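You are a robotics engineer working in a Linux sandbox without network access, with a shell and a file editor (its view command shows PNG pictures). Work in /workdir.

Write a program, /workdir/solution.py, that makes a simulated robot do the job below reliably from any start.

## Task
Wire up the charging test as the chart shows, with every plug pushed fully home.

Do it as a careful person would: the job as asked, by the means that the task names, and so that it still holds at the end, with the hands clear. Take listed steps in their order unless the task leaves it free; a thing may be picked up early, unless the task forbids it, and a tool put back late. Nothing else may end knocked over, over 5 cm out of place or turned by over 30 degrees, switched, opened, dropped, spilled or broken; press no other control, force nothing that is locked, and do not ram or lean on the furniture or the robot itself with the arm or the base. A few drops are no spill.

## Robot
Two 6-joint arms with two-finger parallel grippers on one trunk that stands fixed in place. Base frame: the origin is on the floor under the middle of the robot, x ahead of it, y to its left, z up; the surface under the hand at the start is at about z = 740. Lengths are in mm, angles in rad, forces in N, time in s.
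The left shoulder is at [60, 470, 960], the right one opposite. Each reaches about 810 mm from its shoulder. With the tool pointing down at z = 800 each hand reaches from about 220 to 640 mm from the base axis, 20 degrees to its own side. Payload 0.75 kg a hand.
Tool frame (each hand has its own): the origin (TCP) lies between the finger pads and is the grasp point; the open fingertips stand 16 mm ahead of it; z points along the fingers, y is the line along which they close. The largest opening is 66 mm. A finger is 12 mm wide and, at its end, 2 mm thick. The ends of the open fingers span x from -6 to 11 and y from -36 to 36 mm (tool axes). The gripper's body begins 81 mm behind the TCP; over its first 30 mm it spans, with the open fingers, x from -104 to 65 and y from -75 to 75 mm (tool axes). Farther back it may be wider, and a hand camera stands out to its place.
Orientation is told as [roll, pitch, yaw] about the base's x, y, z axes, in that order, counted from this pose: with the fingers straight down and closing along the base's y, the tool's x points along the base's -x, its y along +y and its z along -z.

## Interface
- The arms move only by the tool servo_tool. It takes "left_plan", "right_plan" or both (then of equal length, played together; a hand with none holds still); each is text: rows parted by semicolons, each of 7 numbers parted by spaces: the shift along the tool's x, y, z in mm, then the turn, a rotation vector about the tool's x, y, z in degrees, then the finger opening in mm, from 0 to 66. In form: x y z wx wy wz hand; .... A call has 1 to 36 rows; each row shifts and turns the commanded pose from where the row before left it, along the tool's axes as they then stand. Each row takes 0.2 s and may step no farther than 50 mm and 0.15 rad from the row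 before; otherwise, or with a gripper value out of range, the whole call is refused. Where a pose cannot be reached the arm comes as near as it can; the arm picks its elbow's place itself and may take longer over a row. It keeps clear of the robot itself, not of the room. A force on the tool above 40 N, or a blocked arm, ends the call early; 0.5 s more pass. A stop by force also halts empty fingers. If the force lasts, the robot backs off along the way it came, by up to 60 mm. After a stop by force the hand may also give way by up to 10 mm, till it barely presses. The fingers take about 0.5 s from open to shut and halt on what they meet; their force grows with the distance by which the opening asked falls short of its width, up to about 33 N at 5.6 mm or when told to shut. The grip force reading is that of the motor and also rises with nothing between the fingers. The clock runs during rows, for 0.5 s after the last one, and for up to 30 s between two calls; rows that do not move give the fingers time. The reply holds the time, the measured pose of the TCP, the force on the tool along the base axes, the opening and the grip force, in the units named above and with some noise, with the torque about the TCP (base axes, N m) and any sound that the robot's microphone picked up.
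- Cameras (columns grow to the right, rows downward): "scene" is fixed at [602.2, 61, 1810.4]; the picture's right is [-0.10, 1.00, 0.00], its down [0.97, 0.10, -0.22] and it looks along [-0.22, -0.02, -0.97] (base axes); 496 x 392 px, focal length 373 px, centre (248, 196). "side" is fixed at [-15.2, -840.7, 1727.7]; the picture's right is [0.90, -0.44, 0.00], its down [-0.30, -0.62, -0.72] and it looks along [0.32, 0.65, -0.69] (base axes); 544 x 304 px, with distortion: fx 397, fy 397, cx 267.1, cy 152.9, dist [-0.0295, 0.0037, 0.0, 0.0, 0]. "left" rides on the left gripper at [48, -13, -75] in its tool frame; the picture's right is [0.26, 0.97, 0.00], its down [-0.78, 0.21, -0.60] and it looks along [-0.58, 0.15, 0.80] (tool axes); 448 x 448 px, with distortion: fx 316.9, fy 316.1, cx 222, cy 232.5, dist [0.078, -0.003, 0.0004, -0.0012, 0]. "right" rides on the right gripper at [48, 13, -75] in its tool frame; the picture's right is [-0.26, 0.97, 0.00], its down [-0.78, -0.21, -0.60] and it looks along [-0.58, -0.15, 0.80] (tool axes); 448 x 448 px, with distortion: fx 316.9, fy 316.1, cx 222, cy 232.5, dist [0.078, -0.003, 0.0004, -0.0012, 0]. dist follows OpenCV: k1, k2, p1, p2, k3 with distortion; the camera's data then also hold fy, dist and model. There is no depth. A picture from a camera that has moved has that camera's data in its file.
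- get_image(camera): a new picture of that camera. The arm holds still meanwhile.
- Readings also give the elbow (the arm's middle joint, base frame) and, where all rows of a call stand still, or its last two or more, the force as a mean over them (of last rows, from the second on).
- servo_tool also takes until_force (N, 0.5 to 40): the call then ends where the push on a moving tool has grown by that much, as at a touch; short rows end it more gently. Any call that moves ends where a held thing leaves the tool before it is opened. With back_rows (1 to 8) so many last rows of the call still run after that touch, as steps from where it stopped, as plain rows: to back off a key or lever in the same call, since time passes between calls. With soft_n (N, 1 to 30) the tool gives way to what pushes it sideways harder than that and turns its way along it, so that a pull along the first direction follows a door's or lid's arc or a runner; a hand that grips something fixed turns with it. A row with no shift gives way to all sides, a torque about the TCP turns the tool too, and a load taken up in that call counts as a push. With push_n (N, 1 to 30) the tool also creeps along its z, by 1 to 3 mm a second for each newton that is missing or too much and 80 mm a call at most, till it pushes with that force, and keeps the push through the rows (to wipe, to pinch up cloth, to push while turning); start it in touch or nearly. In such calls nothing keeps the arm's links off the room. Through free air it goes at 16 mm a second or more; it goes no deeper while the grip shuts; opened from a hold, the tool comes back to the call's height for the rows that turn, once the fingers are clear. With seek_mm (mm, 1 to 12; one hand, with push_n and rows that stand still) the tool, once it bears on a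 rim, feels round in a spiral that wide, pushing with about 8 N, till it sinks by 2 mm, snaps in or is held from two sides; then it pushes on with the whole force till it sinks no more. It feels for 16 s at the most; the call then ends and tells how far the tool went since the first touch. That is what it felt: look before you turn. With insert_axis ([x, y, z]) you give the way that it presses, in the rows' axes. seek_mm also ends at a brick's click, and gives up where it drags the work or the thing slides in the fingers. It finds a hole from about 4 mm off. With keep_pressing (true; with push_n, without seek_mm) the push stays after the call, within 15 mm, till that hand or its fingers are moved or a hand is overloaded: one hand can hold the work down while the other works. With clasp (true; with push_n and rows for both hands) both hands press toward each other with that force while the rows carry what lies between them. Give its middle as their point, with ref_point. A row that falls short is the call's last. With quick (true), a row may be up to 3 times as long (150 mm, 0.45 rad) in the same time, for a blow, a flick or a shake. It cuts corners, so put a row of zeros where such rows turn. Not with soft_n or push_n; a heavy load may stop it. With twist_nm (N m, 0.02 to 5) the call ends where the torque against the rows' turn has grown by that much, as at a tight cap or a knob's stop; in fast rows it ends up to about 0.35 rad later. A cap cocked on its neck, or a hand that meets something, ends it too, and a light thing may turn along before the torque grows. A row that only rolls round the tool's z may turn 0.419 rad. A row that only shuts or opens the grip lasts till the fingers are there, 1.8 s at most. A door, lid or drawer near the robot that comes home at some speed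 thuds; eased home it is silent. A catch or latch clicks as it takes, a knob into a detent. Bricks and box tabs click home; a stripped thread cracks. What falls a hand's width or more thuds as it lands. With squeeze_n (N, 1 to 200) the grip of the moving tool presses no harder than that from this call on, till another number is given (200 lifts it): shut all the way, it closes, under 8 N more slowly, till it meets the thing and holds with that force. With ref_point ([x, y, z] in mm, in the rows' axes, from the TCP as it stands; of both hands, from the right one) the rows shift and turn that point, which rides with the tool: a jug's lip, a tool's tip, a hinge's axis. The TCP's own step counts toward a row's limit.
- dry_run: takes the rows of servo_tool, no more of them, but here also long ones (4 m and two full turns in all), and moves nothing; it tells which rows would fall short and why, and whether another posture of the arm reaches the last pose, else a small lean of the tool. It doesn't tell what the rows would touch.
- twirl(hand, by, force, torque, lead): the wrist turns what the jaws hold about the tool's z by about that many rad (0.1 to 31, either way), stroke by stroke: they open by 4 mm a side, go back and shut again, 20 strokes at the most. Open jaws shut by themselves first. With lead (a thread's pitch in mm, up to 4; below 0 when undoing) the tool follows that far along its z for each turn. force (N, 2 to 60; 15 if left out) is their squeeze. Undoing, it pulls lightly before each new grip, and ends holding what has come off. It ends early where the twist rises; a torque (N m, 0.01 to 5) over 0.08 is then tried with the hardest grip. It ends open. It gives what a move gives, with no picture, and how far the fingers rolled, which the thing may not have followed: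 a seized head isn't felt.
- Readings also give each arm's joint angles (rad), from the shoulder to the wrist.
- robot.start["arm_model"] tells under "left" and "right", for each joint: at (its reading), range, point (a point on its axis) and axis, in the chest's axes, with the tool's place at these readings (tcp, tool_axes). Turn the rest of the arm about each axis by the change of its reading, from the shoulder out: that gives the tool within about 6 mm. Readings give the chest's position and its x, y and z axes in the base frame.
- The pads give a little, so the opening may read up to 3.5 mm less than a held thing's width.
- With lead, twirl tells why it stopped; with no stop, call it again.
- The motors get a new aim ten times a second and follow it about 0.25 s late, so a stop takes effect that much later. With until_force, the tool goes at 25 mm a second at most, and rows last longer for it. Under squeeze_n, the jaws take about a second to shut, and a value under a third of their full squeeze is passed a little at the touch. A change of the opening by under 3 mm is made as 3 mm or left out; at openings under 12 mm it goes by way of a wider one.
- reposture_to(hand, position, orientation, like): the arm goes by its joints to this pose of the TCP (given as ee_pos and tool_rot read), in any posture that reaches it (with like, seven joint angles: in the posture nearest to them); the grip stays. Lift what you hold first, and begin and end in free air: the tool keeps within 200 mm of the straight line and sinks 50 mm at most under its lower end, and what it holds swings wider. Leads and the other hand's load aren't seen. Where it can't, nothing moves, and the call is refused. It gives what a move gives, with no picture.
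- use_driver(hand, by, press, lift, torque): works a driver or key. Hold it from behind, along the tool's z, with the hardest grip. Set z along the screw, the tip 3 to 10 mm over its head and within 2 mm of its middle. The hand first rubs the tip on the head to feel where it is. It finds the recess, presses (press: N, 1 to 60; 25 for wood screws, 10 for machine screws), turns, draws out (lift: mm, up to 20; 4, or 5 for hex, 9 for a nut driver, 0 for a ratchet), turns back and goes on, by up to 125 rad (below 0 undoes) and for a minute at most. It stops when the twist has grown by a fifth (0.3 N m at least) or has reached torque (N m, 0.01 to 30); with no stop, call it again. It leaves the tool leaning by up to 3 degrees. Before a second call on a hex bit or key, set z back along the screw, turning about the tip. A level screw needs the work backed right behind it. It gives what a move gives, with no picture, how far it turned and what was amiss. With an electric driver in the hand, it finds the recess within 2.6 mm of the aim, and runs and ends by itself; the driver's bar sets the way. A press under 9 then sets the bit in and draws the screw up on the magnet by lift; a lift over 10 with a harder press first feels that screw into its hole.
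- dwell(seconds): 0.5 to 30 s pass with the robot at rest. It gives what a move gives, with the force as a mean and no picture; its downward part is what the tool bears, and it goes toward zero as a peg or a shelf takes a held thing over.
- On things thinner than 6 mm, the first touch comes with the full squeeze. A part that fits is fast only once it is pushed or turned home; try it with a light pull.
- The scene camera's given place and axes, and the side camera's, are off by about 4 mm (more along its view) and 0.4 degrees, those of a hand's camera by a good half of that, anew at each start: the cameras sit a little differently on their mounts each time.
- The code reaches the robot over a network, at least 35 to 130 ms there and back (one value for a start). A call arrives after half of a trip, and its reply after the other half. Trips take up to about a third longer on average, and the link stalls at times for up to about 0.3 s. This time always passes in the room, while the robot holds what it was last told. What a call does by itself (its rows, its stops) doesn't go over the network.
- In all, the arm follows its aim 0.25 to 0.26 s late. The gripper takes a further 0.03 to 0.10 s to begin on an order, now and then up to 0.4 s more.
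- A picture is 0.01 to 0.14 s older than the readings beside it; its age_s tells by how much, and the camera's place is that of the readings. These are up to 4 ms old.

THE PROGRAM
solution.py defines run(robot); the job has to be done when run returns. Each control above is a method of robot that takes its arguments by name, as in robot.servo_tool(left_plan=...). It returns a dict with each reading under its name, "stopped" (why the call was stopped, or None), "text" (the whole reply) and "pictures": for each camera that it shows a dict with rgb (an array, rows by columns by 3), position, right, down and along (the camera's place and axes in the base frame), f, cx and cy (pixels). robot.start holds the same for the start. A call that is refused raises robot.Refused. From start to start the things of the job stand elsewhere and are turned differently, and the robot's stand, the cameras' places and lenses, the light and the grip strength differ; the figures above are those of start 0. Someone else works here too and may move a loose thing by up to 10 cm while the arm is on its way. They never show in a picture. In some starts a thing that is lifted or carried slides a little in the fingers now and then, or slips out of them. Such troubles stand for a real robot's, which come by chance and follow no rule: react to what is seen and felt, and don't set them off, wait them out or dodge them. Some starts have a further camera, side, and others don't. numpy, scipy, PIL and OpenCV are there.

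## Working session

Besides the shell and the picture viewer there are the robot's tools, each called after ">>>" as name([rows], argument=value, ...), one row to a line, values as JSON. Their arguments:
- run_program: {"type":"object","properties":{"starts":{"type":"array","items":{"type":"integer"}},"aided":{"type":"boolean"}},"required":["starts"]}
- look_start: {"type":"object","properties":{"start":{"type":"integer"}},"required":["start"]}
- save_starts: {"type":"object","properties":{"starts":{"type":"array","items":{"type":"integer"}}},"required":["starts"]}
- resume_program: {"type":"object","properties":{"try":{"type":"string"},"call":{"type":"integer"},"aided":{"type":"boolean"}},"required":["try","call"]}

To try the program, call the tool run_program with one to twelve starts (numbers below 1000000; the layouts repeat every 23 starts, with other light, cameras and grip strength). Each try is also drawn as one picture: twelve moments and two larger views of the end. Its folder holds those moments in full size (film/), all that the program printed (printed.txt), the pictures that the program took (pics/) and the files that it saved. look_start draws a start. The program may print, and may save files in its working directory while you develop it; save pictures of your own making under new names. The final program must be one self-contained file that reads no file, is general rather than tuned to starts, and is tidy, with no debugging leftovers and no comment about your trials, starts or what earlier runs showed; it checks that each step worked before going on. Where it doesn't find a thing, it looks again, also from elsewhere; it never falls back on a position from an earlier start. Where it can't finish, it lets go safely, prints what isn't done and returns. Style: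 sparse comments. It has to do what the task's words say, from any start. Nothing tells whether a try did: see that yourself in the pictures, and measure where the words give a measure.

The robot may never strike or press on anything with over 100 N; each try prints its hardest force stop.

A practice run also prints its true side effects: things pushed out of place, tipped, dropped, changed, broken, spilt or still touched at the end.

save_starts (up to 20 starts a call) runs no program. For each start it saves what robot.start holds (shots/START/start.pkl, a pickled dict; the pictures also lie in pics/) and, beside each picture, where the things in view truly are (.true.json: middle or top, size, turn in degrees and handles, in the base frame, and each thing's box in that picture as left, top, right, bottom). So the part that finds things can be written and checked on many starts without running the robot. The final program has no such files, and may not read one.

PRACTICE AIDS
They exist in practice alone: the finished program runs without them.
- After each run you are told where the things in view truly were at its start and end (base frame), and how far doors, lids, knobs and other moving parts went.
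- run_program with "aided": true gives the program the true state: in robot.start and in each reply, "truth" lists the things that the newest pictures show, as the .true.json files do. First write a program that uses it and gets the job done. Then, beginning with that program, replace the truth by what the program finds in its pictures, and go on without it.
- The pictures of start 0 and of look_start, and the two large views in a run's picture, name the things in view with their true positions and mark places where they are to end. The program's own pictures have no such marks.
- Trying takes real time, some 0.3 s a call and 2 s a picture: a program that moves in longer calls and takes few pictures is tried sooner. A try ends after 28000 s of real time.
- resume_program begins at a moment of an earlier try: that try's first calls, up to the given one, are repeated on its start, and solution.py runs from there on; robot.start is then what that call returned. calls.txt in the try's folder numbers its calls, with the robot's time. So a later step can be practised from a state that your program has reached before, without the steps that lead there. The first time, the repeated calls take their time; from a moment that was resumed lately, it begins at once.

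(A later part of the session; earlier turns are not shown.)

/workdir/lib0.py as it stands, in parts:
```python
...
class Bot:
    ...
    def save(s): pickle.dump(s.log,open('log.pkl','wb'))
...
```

>>> run_program(starts=[192922,962862,911591,804928,410361,169359,800933,837879])

```text
start 192922: the program ran to its end; ended at 847 s after 532 calls; force stops 1, the hardest at 40 N; side effects: none; picture: runs/040_start192922/film.png
truly, at the start (base frame, mm): charging lead middle [311.0, 390.0, 742.0]; wide plug middle [393.0, 452.0, 744.0], turned -84.0 degrees; narrow plug middle [405.0, 349.0, 744.0], turned -84.0 degrees; charging lead middle [285.0, 274.0, 743.0]; wide plug middle [335.0, 364.0, 745.0], turned -60.0 degrees; narrow plug middle [388.0, 274.0, 744.0], turned -60.0 degrees; charging lead middle [274.0, 36.0, 742.0]; wide plug middle [317.0, 127.0, 744.0], turned -57.0 degrees; narrow plug middle [378.0, 43.0, 744.0], turned -55.0 degrees; charging lead middle [336.0, -155.0, 742.0]; wide plug middle [386.0, -65.0, 744.0], turned -60.0 degrees; narrow plug middle [438.0, -155.0, 744.0], turned -60.0 degrees; power lead middle [251.0, -65.0, 743.0]; round plug middle [344.0, -14.0, 746.0], turned -89.0 degrees; round plug middle [338.0, -118.0, 746.0], turned -91.0 degrees; cased phone middle [561.0, -218.0, 776.0], turned -90.0 degrees
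truly, at the end (base frame, mm): charging lead middle [411.0, 247.0, 765.0]; wide plug middle [476.0, 141.0, 777.0], turned -91.0 degrees; narrow plug middle [477.0, 355.0, 776.0], turned -89.0 degrees; charging lead middle [405.0, 236.0, 760.0]; wide plug middle [476.0, 181.0, 776.0], turned -91.0 degrees; narrow plug middle [477.0, 263.0, 776.0], turned -90.0 degrees; charging lead middle [403.0, 1.0, 762.0]; wide plug middle [476.0, 100.0, 776.0], turned -90.0 degrees; narrow plug middle [477.0, -98.0, 776.0], turned -91.0 degrees; charging lead middle [390.0, -179.0, 758.0]; wide plug middle [476.0, -138.0, 776.0], turned -90.0 degrees; narrow plug middle [477.0, -218.0, 776.0], turned -90.0 degrees; power lead middle [388.0, 21.0, 760.0]; round plug middle [477.0, 60.0, 776.0], turned -90.0 degrees; round plug middle [477.0, -20.0, 776.0], turned -90.0 degrees; blue return box left inner wall middle [373.0, -603.0, 741.0], turned to 0.0 degrees (shut 90.0, open 0.0)
truly, parts that move: blue return box left inner wall turns from 90 (shut) to 0 (open) degrees: 0 at the start, 0 to 0 on the way, 0 at the end
METER OUT: snapped home
YELLOW phone: snapped home
METER IN: snapped home
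HUB 3: snapped home
HUB 1: snapped home
GREEN phone: snapped home
RED phone: snapped home
HUB 2: snapped home
HUB IN: snapped home
SUPPLY OUT: snapped home

start 962862: the program ran to its end; ended at 765 s after 539 calls; force stops 0; side effects: none; picture: runs/040_start962862/film.png
truly, at the start (base frame, mm): charging lead middle [306.0, 300.0, 742.0]; wide plug middle [398.0, 346.0, 744.0], turned -94.0 degrees; narrow plug middle [391.0, 242.0, 744.0], turned -94.0 degrees; charging lead middle [228.0, 157.0, 742.0]; wide plug middle [316.0, 211.0, 744.0], turned -89.0 degrees; narrow plug middle [318.0, 107.0, 744.0], turned -89.0 degrees; charging lead middle [273.0, -55.0, 742.0]; wide plug middle [370.0, -19.0, 744.0], turned -101.0 degrees; narrow plug middle [351.0, -122.0, 744.0], turned -101.0 degrees; charging lead middle [256.0, -455.0, 742.0]; wide plug middle [309.0, -366.0, 744.0], turned -62.0 degrees; narrow plug middle [359.0, -458.0, 744.0], turned -62.0 degrees; power lead middle [269.0, -207.0, 742.0]; round plug middle [368.0, -177.0, 745.0], turned -103.0 degrees; round plug middle [345.0, -278.0, 745.0], turned -103.0 degrees; cased phone middle [511.0, 113.0, 776.0], turned -90.0 degrees
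truly, at the end (base frame, mm): charging lead middle [357.0, 92.0, 759.0]; wide plug middle [426.0, 30.0, 776.0], turned -90.0 degrees; narrow plug middle [427.0, 113.0, 776.0], turned -90.0 degrees; charging lead middle [360.0, 99.0, 768.0]; wide plug middle [426.0, -10.0, 776.0], turned -90.0 degrees; narrow plug middle [427.0, 205.0, 776.0], turned -90.0 degrees; charging lead middle [352.0, -149.0, 765.0]; wide plug middle [426.0, -50.0, 776.0], turned -89.0 degrees; narrow plug middle [427.0, -248.0, 776.0], turned -90.0 degrees; charging lead middle [340.0, -330.0, 759.0]; wide plug middle [427.0, -288.0, 776.0], turned -90.0 degrees; narrow plug middle [427.0, -368.0, 776.0], turned -90.0 degrees; power lead middle [339.0, -132.0, 758.0]; round plug middle [427.0, -90.0, 776.0], turned -89.0 degrees; round plug middle [427.0, -170.0, 776.0], turned -89.0 degrees; speaker cover middle [418.0, 550.0, 754.0], turned -90.0 degrees
HUB IN: snapped home
SUPPLY OUT: snapped home
YELLOW phone: snapped home
METER OUT: snapped home
HUB 1: snapped home
GREEN phone: snapped home
HUB 3: snapped home
METER IN: snapped home
HUB 2: snapped home
RED phone: snapped home

start 911591: the program ran to its end; ended at 775 s after 559 calls; force stops 0; side effects: none; picture: runs/040_start911591/film.png
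truly, at the start (base frame, mm): charging lead middle [407.0, 338.0, 742.0]; wide plug middle [511.0, 336.0, 744.0], turned -122.0 degrees; narrow plug middle [456.0, 247.0, 744.0], turned -122.0 degrees; charging lead middle [361.0, 48.0, 742.0]; wide plug middle [447.0, 93.0, 744.0], turned -94.0 degrees; narrow plug middle [439.0, -11.0, 744.0], turned -94.0 degrees; charging lead middle [266.0, 91.0, 740.0]; wide plug middle [367.0, 112.0, 744.0], turned -109.0 degrees; narrow plug middle [333.0, 14.0, 744.0], turned -109.0 degrees; charging lead middle [256.0, -193.0, 738.0]; wide plug middle [358.0, -184.0, 744.0], turned -116.0 degrees; narrow plug middle [313.0, -278.0, 744.0], turned -116.0 degrees; power lead middle [365.0, -222.0, 745.0]; round plug middle [428.0, -143.0, 745.0], turned -68.0 degrees; round plug middle [468.0, -239.0, 745.0], turned -68.0 degrees; cased phone middle [611.0, 163.0, 776.0], turned -90.0 degrees
truly, at the end (base frame, mm): charging lead middle [460.0, 151.0, 766.0]; wide plug middle [527.0, 40.0, 776.0], turned -90.0 degrees; narrow plug middle [527.0, 256.0, 776.0], turned -90.0 degrees; charging lead middle [457.0, -105.0, 768.0]; wide plug middle [526.0, 0.0, 776.0], turned -88.0 degrees; narrow plug middle [527.0, -198.0, 776.0], turned -90.0 degrees; charging lead middle [456.0, 141.0, 760.0]; wide plug middle [526.0, 81.0, 777.0], turned -91.0 degrees; narrow plug middle [527.0, 163.0, 776.0], turned -90.0 degrees; charging lead middle [440.0, -281.0, 758.0]; wide plug middle [526.0, -238.0, 776.0], turned -90.0 degrees; narrow plug middle [527.0, -318.0, 776.0], turned -86.0 degrees; power lead middle [439.0, -77.0, 759.0]; round plug middle [527.0, -40.0, 776.0], turned -89.0 degrees; round plug middle [527.0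, -120.0, 776.0], turned -90.0 degrees; speaker cover middle [518.0, 600.0, 754.0], turned -90.0 degrees
HUB IN: snapped home
SUPPLY OUT: snapped home
METER OUT: snapped home
YELLOW phone: snapped home
HUB 3: snapped home
METER IN: snapped home
HUB 1: snapped home
GREEN phone: snapped home
HUB 2: snapped home
RED phone: snapped home

start 804928: the program ran to its end; ended at 681 s after 478 calls; force stops 0; side effects: none; picture: runs/040_start804928/film.png
truly, at the start (base frame, mm): charging lead middle [424.0, 293.0, 742.0]; wide plug middle [520.0, 330.0, 744.0], turned -100.0 degrees; narrow plug middle [502.0, 227.0, 744.0], turned -100.0 degrees; charging lead middle [365.0, 37.0, 742.0]; wide plug middle [422.0, 114.0, 744.0], turned -61.0 degrees; narrow plug middle [472.0, 23.0, 744.0], turned -61.0 degrees; charging lead middle [317.0, -97.0, 742.0]; wide plug middle [380.0, -17.0, 744.0], turned -68.0 degrees; narrow plug middle [421.0, -112.0, 744.0], turned -71.0 degrees; charging lead middle [343.0, -403.0, 742.0]; wide plug middle [440.0, -369.0, 744.0], turned -102.0 degrees; narrow plug middle [419.0, -471.0, 744.0], turned -102.0 degrees; power lead middle [310.0, -205.0, 742.0]; round plug middle [401.0, -152.0, 745.0], turned -87.0 degrees; round plug middle [399.0, -256.0, 745.0], turned -91.0 degrees; cased phone middle [611.0, 113.0, 776.0], turned -90.0 degrees
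truly, at the end (base frame, mm): charging lead middle [456.0, 56.0, 759.0]; wide plug middle [526.0, 31.0, 776.0], turned -91.0 degrees; narrow plug middle [527.0, 113.0, 776.0], turned -89.0 degrees; charging lead middle [451.0, -144.0, 766.0]; wide plug middle [526.0, -50.0, 776.0], turned -89.0 degrees; narrow plug middle [526.0, -247.0, 776.0], turned -94.0 degrees; charging lead middle [459.0, 101.0, 767.0]; wide plug middle [526.0, -10.0, 776.0], turned -90.0 degrees; narrow plug middle [527.0, 205.0, 776.0], turned -90.0 degrees; charging lead middle [440.0, -328.0, 759.0]; wide plug middle [526.0, -288.0, 777.0], turned -90.0 degrees; narrow plug middle [527.0, -368.0, 776.0], turned -90.0 degrees; power lead middle [439.0, -130.0, 758.0]; round plug middle [527.0, -90.0, 776.0], turned -88.0 degrees; round plug middle [527.0, -170.0, 776.0], turned -89.0 degrees; speaker cover middle [518.0, 550.0, 754.0], turned -90.0 degrees
HUB IN: snapped home
SUPPLY OUT: snapped home
METER OUT: snapped home
YELLOW phone: snapped home
METER IN: snapped home
HUB 3: snapped home
GREEN phone: snapped home
HUB 1: snapped home
HUB 2: snapped home
RED phone: snapped home

start 410361: the program ran to its end; ended at 798 s after 545 calls; force stops 0; side effects: none; picture: runs/040_start410361/film.png
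truly, at the start (base frame, mm): charging lead middle [348.0, 208.0, 742.0]; wide plug middle [436.0, 263.0, 744.0], turned -89.0 degrees; narrow plug middle [438.0, 159.0, 744.0], turned -89.0 degrees; charging lead middle [336.0, 26.0, 743.0]; wide plug middle [425.0, 75.0, 744.0], turned -91.0 degrees; narrow plug middle [425.0, -28.0, 744.0], turned -93.0 degrees; charging lead middle [393.0, 0.0, 742.0]; wide plug middle [485.0, 46.0, 744.0], turned -94.0 degrees; narrow plug middle [477.0, -58.0, 744.0], turned -95.0 degrees; charging lead middle [256.0, -275.0, 739.0]; wide plug middle [358.0, -263.0, 744.0], turned -114.0 degrees; narrow plug middle [316.0, -358.0, 744.0], turned -114.0 degrees; power lead middle [253.0, -237.0, 738.0]; round plug middle [352.0, -208.0, 745.0], turned -104.0 degrees; round plug middle [327.0, -309.0, 745.0], turned -104.0 degrees; cased phone middle [611.0, 63.0, 776.0], turned -90.0 degrees
truly, at the end (base frame, mm): charging lead middle [464.0, 44.0, 761.0]; wide plug middle [527.0, -60.0, 776.0], turned -90.0 degrees; narrow plug middle [527.0, 155.0, 776.0], turned -90.0 degrees; charging lead middle [463.0, -4.0, 759.0]; wide plug middle [526.0, -20.0, 776.0], turned -91.0 degrees; narrow plug middle [527.0, 63.0, 776.0], turned -89.0 degrees; charging lead middle [454.0, -200.0, 759.0]; narrow plug middle [527.0, -298.0, 776.0], turned -90.0 degrees; charging lead middle [440.0, -378.0, 758.0]; wide plug middle [526.0, -338.0, 776.0], turned -90.0 degrees; narrow plug middle [527.0, -418.0, 776.0], turned -90.0 degrees; power lead middle [439.0, -181.0, 758.0]; round plug middle [527.0, -140.0, 776.0], turned -88.0 degrees; round plug middle [527.0, -220.0, 776.0], turned -88.0 degrees; cased phone middle [611.0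, -418.0, 776.0], turned -90.0 degrees; module mat middle [600.0, 545.0, 746.0], turned -90.0 degrees
METER IN: snapped home
HUB 3: snapped home
HUB IN: snapped home
SUPPLY OUT: snapped home
METER OUT: snapped home
YELLOW phone: snapped home
GREEN phone: snapped home
HUB 1: snapped home
RED phone: snapped home
HUB 2: snapped home

start 169359: the program ran to its end; ended at 788 s after 556 calls; force stops 0; side effects: none; picture: runs/040_start169359/film.png
truly, at the start (base frame, mm): charging lead middle [409.0, 104.0, 742.0]; wide plug middle [464.0, 191.0, 744.0], turned -63.0 degrees; narrow plug middle [511.0, 98.0, 744.0], turned -64.0 degrees; charging lead middle [324.0, 61.0, 744.0]; wide plug middle [424.0, 95.0, 745.0], turned -99.0 degrees; narrow plug middle [399.0, -5.0, 744.0], turned -101.0 degrees; charging lead middle [363.0, 37.0, 744.0]; wide plug middle [463.0, 51.0, 746.0], turned -114.0 degrees; narrow plug middle [425.0, -49.0, 744.0], turned -116.0 degrees; charging lead middle [400.0, -492.0, 742.0]; wide plug middle [486.0, -434.0, 744.0], turned -87.0 degrees; narrow plug middle [492.0, -538.0, 744.0], turned -87.0 degrees; power lead middle [294.0, -205.0, 742.0]; round plug middle [369.0, -133.0, 745.0], turned -76.0 degrees; round plug middle [393.0, -235.0, 745.0], turned -76.0 degrees; cased phone middle [611.0, -418.0, 776.0], turned -90.0 degrees
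truly, at the end (base frame, mm): charging lead middle [462.0, 52.0, 762.0]; narrow plug middle [527.0, 156.0, 776.0], turned -90.0 degrees; charging lead middle [450.0, -198.0, 765.0]; wide plug middle [526.0, -101.0, 776.0], turned -89.0 degrees; narrow plug middle [526.0, -297.0, 776.0], turned -95.0 degrees; charging lead middle [461.0, -3.0, 759.0]; wide plug middle [526.0, -20.0, 776.0], turned -91.0 degrees; narrow plug middle [527.0, 63.0, 776.0], turned -90.0 degrees; charging lead middle [440.0, -379.0, 759.0]; wide plug middle [527.0, -338.0, 776.0], turned -90.0 degrees; narrow plug middle [527.0, -419.0, 776.0], turned -90.0 degrees; power lead middle [439.0, -179.0, 757.0]; round plug middle [527.0, -140.0, 776.0], turned -89.0 degrees; round plug middle [527.0, -220.0, 776.0], turned -90.0 degrees; speaker cover middle [518.0, 500.0, 754.0], turned -90.0 degrees; cased phone middle [611.0, -418.0, 776.0], turned -90.0 degrees
HUB IN: snapped home
SUPPLY OUT: snapped home
METER IN: snapped home
HUB 3: snapped home
YELLOW phone: snapped home
METER OUT: snapped home
GREEN phone: snapped home
HUB 1: snapped home
HUB 2: snapped home
RED phone: snapped home

start 800933: the program ran to its end; ended at 869 s after 604 calls; force stops 0; side effects: none; picture: runs/040_start800933/film.png
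truly, at the start (base frame, mm): charging lead middle [380.0, 161.0, 742.0]; wide plug middle [479.0, 192.0, 744.0], turned -103.0 degrees; narrow plug middle [455.0, 90.0, 744.0], turned -103.0 degrees; charging lead middle [340.0, 43.0, 743.0]; wide plug middle [392.0, 132.0, 745.0], turned -61.0 degrees; narrow plug middle [443.0, 41.0, 744.0], turned -61.0 degrees; charging lead middle [377.0, -109.0, 742.0]; wide plug middle [445.0, -31.0, 744.0], turned -72.0 degrees; narrow plug middle [477.0, -130.0, 744.0], turned -72.0 degrees; charging lead middle [307.0, -430.0, 742.0]; wide plug middle [357.0, -340.0, 744.0], turned -60.0 degrees; narrow plug middle [410.0, -429.0, 744.0], turned -60.0 degrees; power lead middle [360.0, -251.0, 742.0]; round plug middle [426.0, -171.0, 745.0], turned -70.0 degrees; round plug middle [462.0, -269.0, 745.0], turned -70.0 degrees; cased phone middle [611.0, 113.0, 776.0], turned -90.0 degrees
truly, at the end (base frame, mm): charging lead middle [460.0, 100.0, 766.0]; narrow plug middle [527.0, 205.0, 776.0], turned -90.0 degrees; charging lead middle [457.0, 93.0, 759.0]; wide plug middle [526.0, 30.0, 776.0], turned -92.0 degrees; narrow plug middle [527.0, 113.0, 776.0], turned -90.0 degrees; charging lead middle [452.0, -148.0, 763.0]; wide plug middle [526.0, -50.0, 776.0], turned -90.0 degrees; narrow plug middle [527.0, -248.0, 776.0], turned -90.0 degrees; charging lead middle [439.0, -329.0, 760.0]; wide plug middle [526.0, -288.0, 776.0], turned -90.0 degrees; narrow plug middle [527.0, -368.0, 776.0], turned -90.0 degrees; power lead middle [439.0, -131.0, 757.0]; round plug middle [526.0, -90.0, 776.0], turned -89.0 degrees; round plug middle [527.0, -170.0, 776.0], turned -90.0 degrees; cased phone middle [611.0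, -368.0, 776.0], turned -90.0 degrees; cased phone middle [611.0, 205.0, 776.0], turned -90.0 degrees
HUB IN: snapped home
SUPPLY OUT: snapped home
HUB 3: snapped home
Setback: no plug was found that can be taken
METER IN: snapped home
METER OUT: snapped home
YELLOW phone: snapped home
Setback: the plug slipped out of the fingers
HUB 1: snapped home
GREEN phone: snapped home
HUB 2: snapped home
RED phone: snapped home

start 837879: the program ran to its end; ended at 754 s after 507 calls; force stops 0; side effects: none; picture: runs/040_start837879/film.png
truly, at the start (base frame, mm): charging lead middle [282.0, 290.0, 742.0]; wide plug middle [385.0, 278.0, 744.0], turned -127.0 degrees; narrow plug middle [322.0, 195.0, 744.0], turned -127.0 degrees; charging lead middle [334.0, 116.0, 742.0]; wide plug middle [436.0, 104.0, 744.0], turned -128.0 degrees; narrow plug middle [373.0, 21.0, 744.0], turned -128.0 degrees; charging lead middle [276.0, -92.0, 742.0]; wide plug middle [359.0, -32.0, 744.0], turned -85.0 degrees; narrow plug middle [369.0, -135.0, 744.0], turned -85.0 degrees; charging lead middle [284.0, -332.0, 742.0]; wide plug middle [356.0, -259.0, 744.0], turned -75.0 degrees; narrow plug middle [383.0, -359.0, 744.0], turned -75.0 degrees; power lead middle [267.0, -168.0, 743.0]; round plug middle [327.0, -83.0, 745.0], turned -65.0 degrees; round plug middle [370.0, -178.0, 745.0], turned -66.0 degrees; cased phone middle [561.0, 113.0, 776.0], turned -90.0 degrees
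truly, at the end (base frame, mm): charging lead middle [410.0, 102.0, 767.0]; wide plug middle [476.0, -10.0, 776.0], turned -90.0 degrees; narrow plug middle [477.0, 206.0, 776.0], turned -90.0 degrees; charging lead middle [407.0, 53.0, 759.0]; wide plug middle [476.0, 30.0, 776.0], turned -91.0 degrees; narrow plug middle [477.0, 113.0, 776.0], turned -90.0 degrees; charging lead middle [405.0, -149.0, 757.0]; wide plug middle [476.0, -50.0, 776.0], turned -90.0 degrees; narrow plug middle [477.0, -248.0, 776.0], turned -90.0 degrees; charging lead middle [390.0, -328.0, 759.0]; wide plug middle [476.0, -288.0, 777.0], turned -90.0 degrees; narrow plug middle [477.0, -368.0, 776.0], turned -90.0 degrees; power lead middle [389.0, -128.0, 758.0]; round plug middle [477.0, -90.0, 776.0], turned -90.0 degrees; round plug middle [477.0, -170.0, 776.0], turned -90.0 degrees; cased phone middle [561.0, -368.0, 776.0], turned -90.0 degrees
METER OUT: snapped home
YELLOW phone: snapped home
HUB 3: snapped home
METER IN: snapped home
HUB IN: snapped home
SUPPLY OUT: snapped home
GREEN phone: snapped home
HUB 1: snapped home
HUB 2: snapped home
RED phone: snapped home
```

```bash
cd /workdir && md5sum solution.py final_040.py && wc -l solution.py && ls runs | tail -12 && ls runs/040_start410361 runs/040_start410361/film
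```

```text
de10302edc29d173187d6d10423bc77b  solution.py
de10302edc29d173187d6d10423bc77b  final_040.py
2102 solution.py
039_start48803
039_start500008
039_start5555
039_start9090
040_start169359
040_start192922
040_start410361
040_start800933
040_start804928
040_start837879
040_start911591
040_start962862
runs/040_start410361:
calls.txt
film
film.png
pics
printed.txt
solution.py

runs/040_start410361/film:
00_0s.png
01_24s.png
02_77s.png
03_103s.png
04_147s.png
05_186s.png
06_271s.png
07_340s.png
08_467s.png
09_575s.png
10_750s.png
11_798s.png
```

View /workdir/runs/040_start410361/film.png

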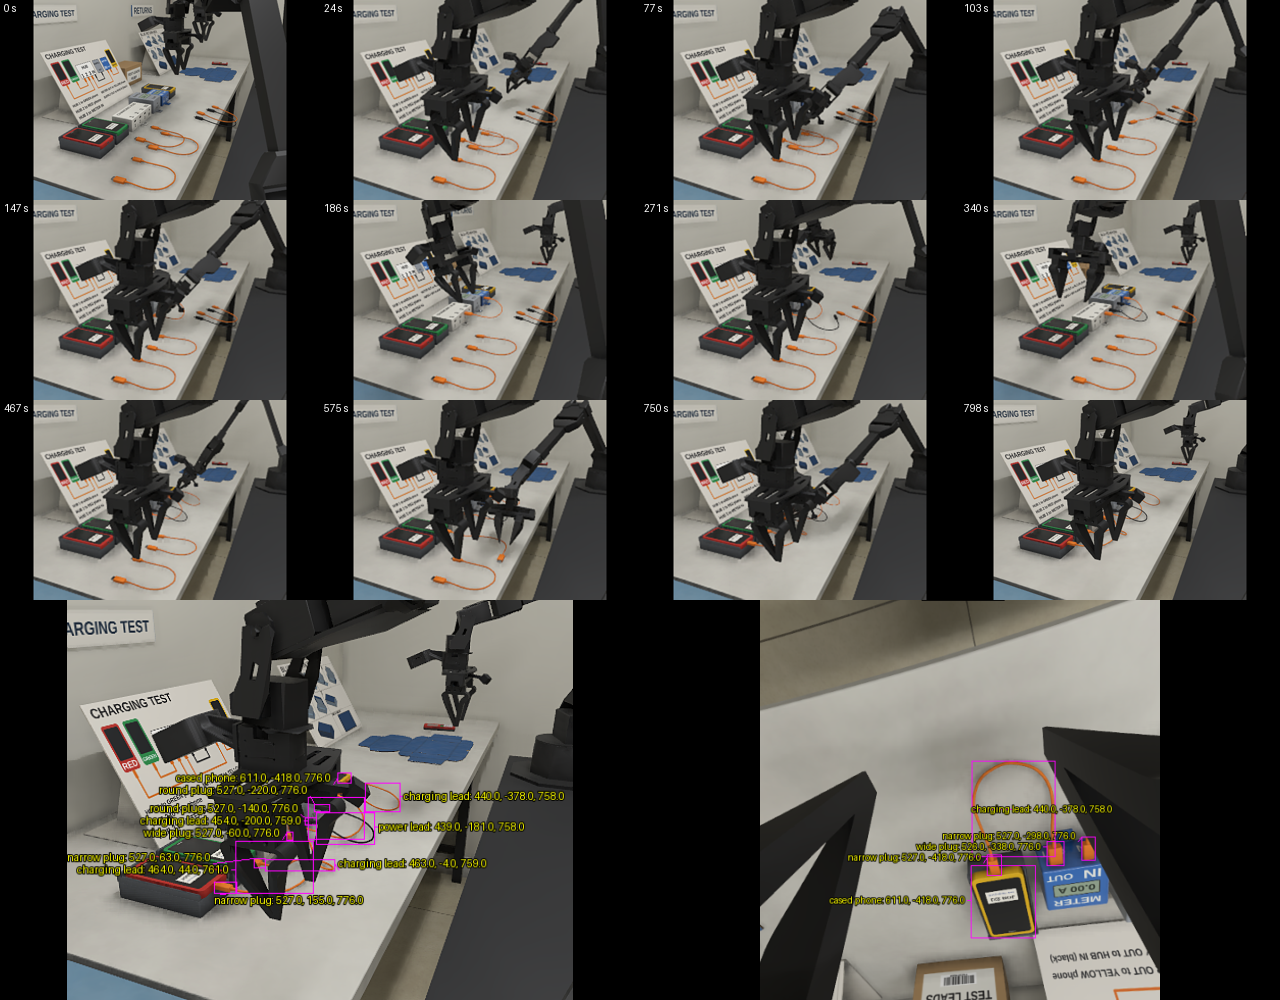

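```bash
cd /workdir && for s in 410361 169359 800933; do ls runs/040_start$s/pics | tail -6; cat runs/040_start$s/printed.txt | tail -20; done
```

```text
589_left.json
589_left.png
591_left.json
591_left.png
594_left.json
594_left.png
METER IN: snapped home
HUB 3: snapped home
HUB IN: snapped home
SUPPLY OUT: snapped home
METER OUT: snapped home
YELLOW phone: snapped home
GREEN phone: snapped home
HUB 1: snapped home
RED phone: snapped home
HUB 2: snapped home
601_right.json
601_right.png
603_right.json
603_right.png
605_right.json
605_right.png
HUB IN: snapped home
SUPPLY OUT: snapped home
METER IN: snapped home
HUB 3: snapped home
YELLOW phone: snapped home
METER OUT: snapped home
GREEN phone: snapped home
HUB 1: snapped home
HUB 2: snapped home
RED phone: snapped home
652_right.json
652_right.png
654_right.json
654_right.png
656_right.json
656_right.png
HUB IN: snapped home
SUPPLY OUT: snapped home
HUB 3: snapped home
Setback: no plug was found that can be taken
METER IN: snapped home
METER OUT: snapped home
YELLOW phone: snapped home
Setback: the plug slipped out of the fingers
HUB 1: snapped home
GREEN phone: snapped home
HUB 2: snapped home
RED phone: snapped home
```

```bash
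cd /workdir && python3 - <<'E'
from PIL import Image
import glob,os
rows=[]
for s in (410361,169359,800933):
    fs=sorted(glob.glob(f'runs/040_start{s}/pics/*.png'))
    sc=[f for f in fs if 'scene' in f][-1:]
    hand=[f for f in fs if 'left' in f or 'right' in f][-3:]
    print(s,sc,hand)
    rows.append(hand+sc)
W=Image.new('RGB',(448*4+60,448*3))
for i,r in enumerate(rows):
    for j,f in enumerate(r):
        W.paste(Image.open(f).convert('RGB'),(448*j,448*i))
W.save('/tmp/chk040.png')
E
```

```text
410361 ['runs/040_start410361/pics/000_scene.png'] ['runs/040_start410361/pics/589_left.png', 'runs/040_start410361/pics/591_left.png', 'runs/040_start410361/pics/594_left.png']
169359 ['runs/040_start169359/pics/000_scene.png'] ['runs/040_start169359/pics/601_right.png', 'runs/040_start169359/pics/603_right.png', 'runs/040_start169359/pics/605_right.png']
800933 ['runs/040_start800933/pics/000_scene.png'] ['runs/040_start800933/pics/652_right.png', 'runs/040_start800933/pics/654_right.png', 'runs/040_start800933/pics/656_right.png']
```

View /tmp/chk040.png

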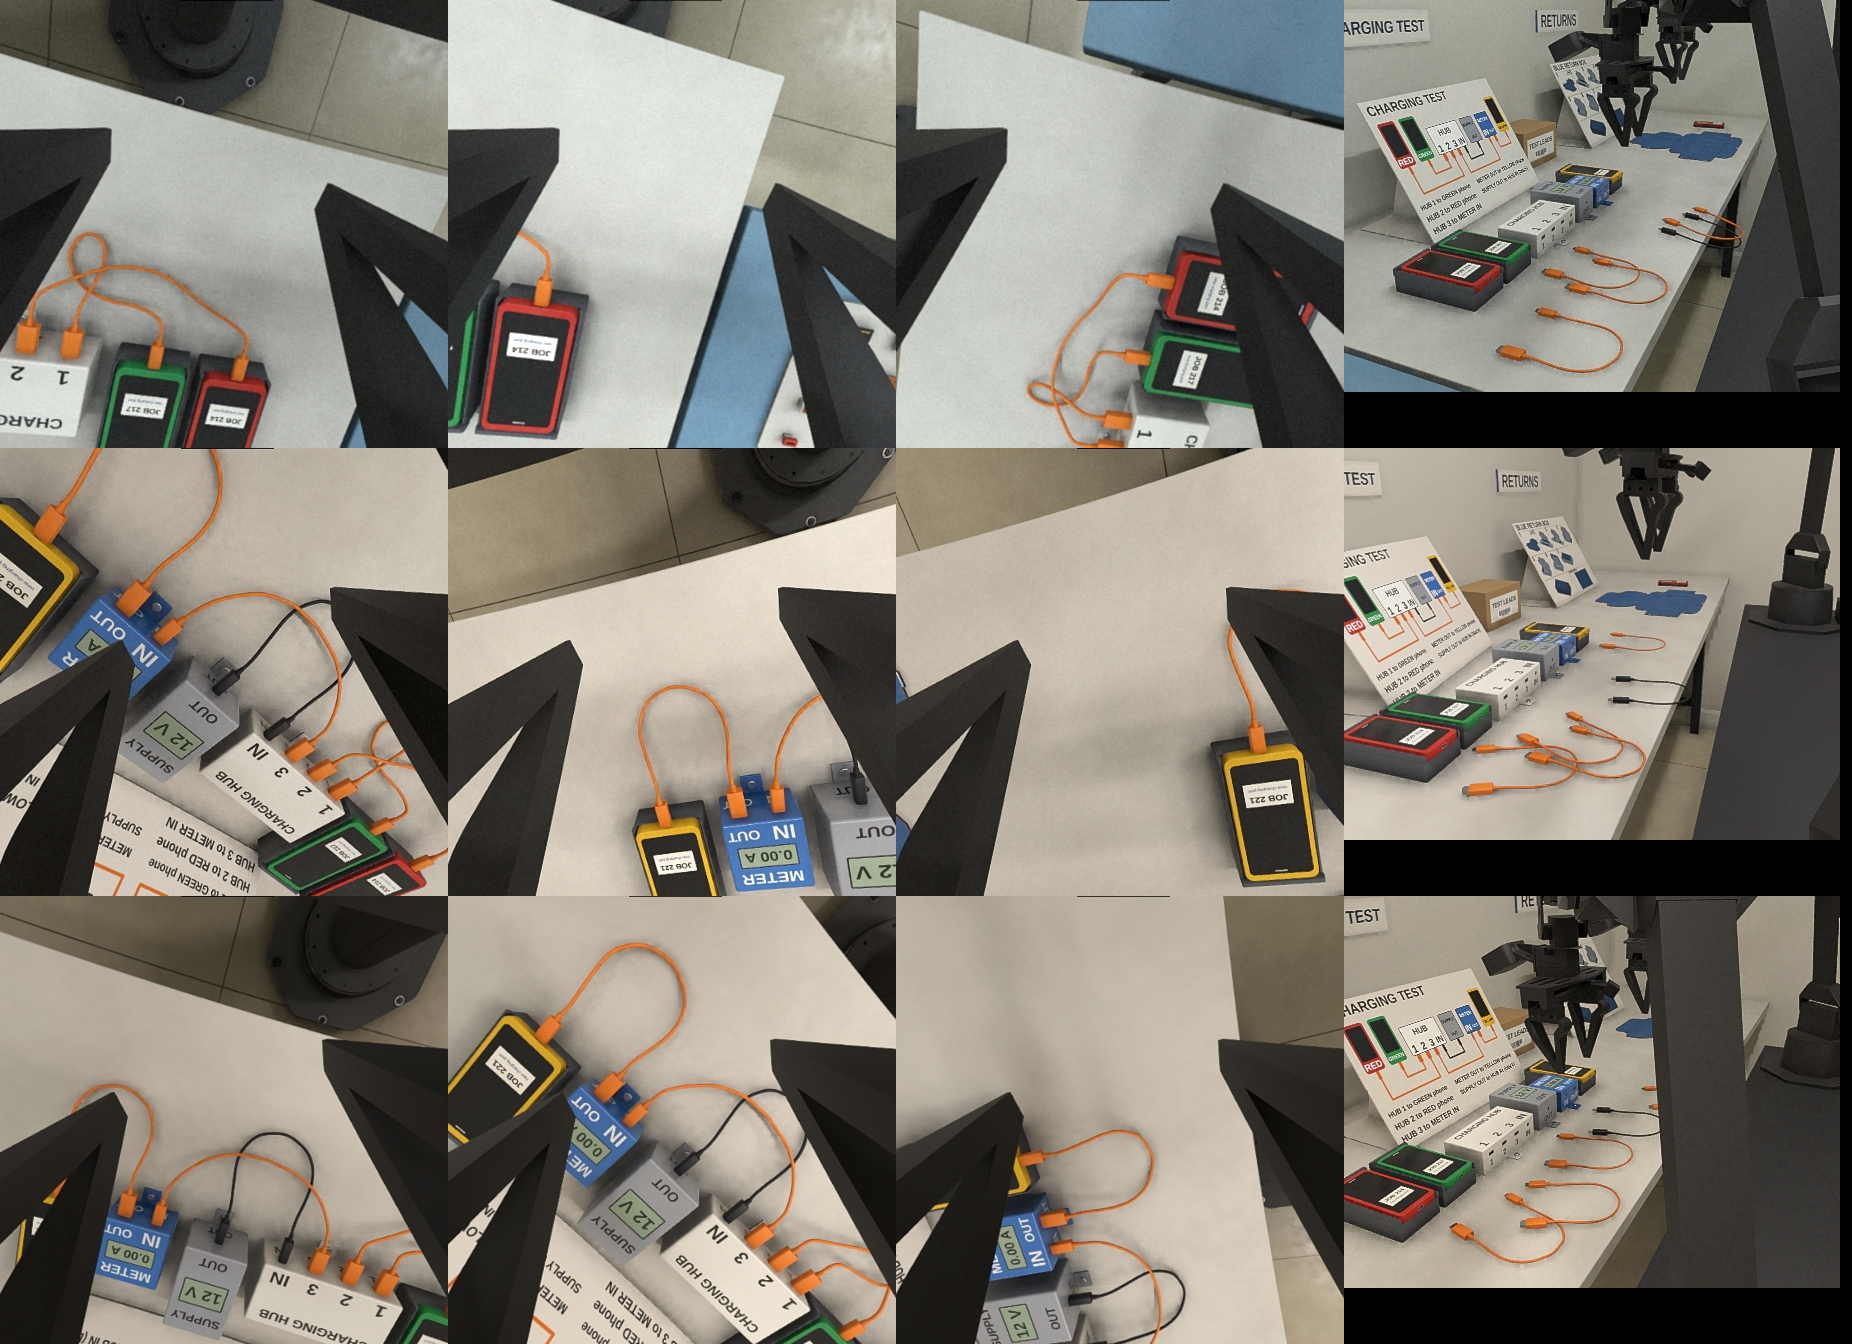

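```bash
cd /workdir && python3 - <<'E'
from PIL import Image
import glob,os
fs=sorted(glob.glob(f'runs/040_start410361/pics/*.png'))[-9:-3]
print(fs)
W=Image.new('RGB',(448*3,448*2))
for j,f in enumerate(fs):
    W.paste(Image.open(f).convert('RGB'),(448*(j%3),448*(j//3)))
W.save('/tmp/chk040b.png')
E
```

```text
['runs/040_start410361/pics/576_right.png', 'runs/040_start410361/pics/578_right.png', 'runs/040_start410361/pics/580_right.png', 'runs/040_start410361/pics/582_right.png', 'runs/040_start410361/pics/584_right.png', 'runs/040_start410361/pics/587_left.png']
```

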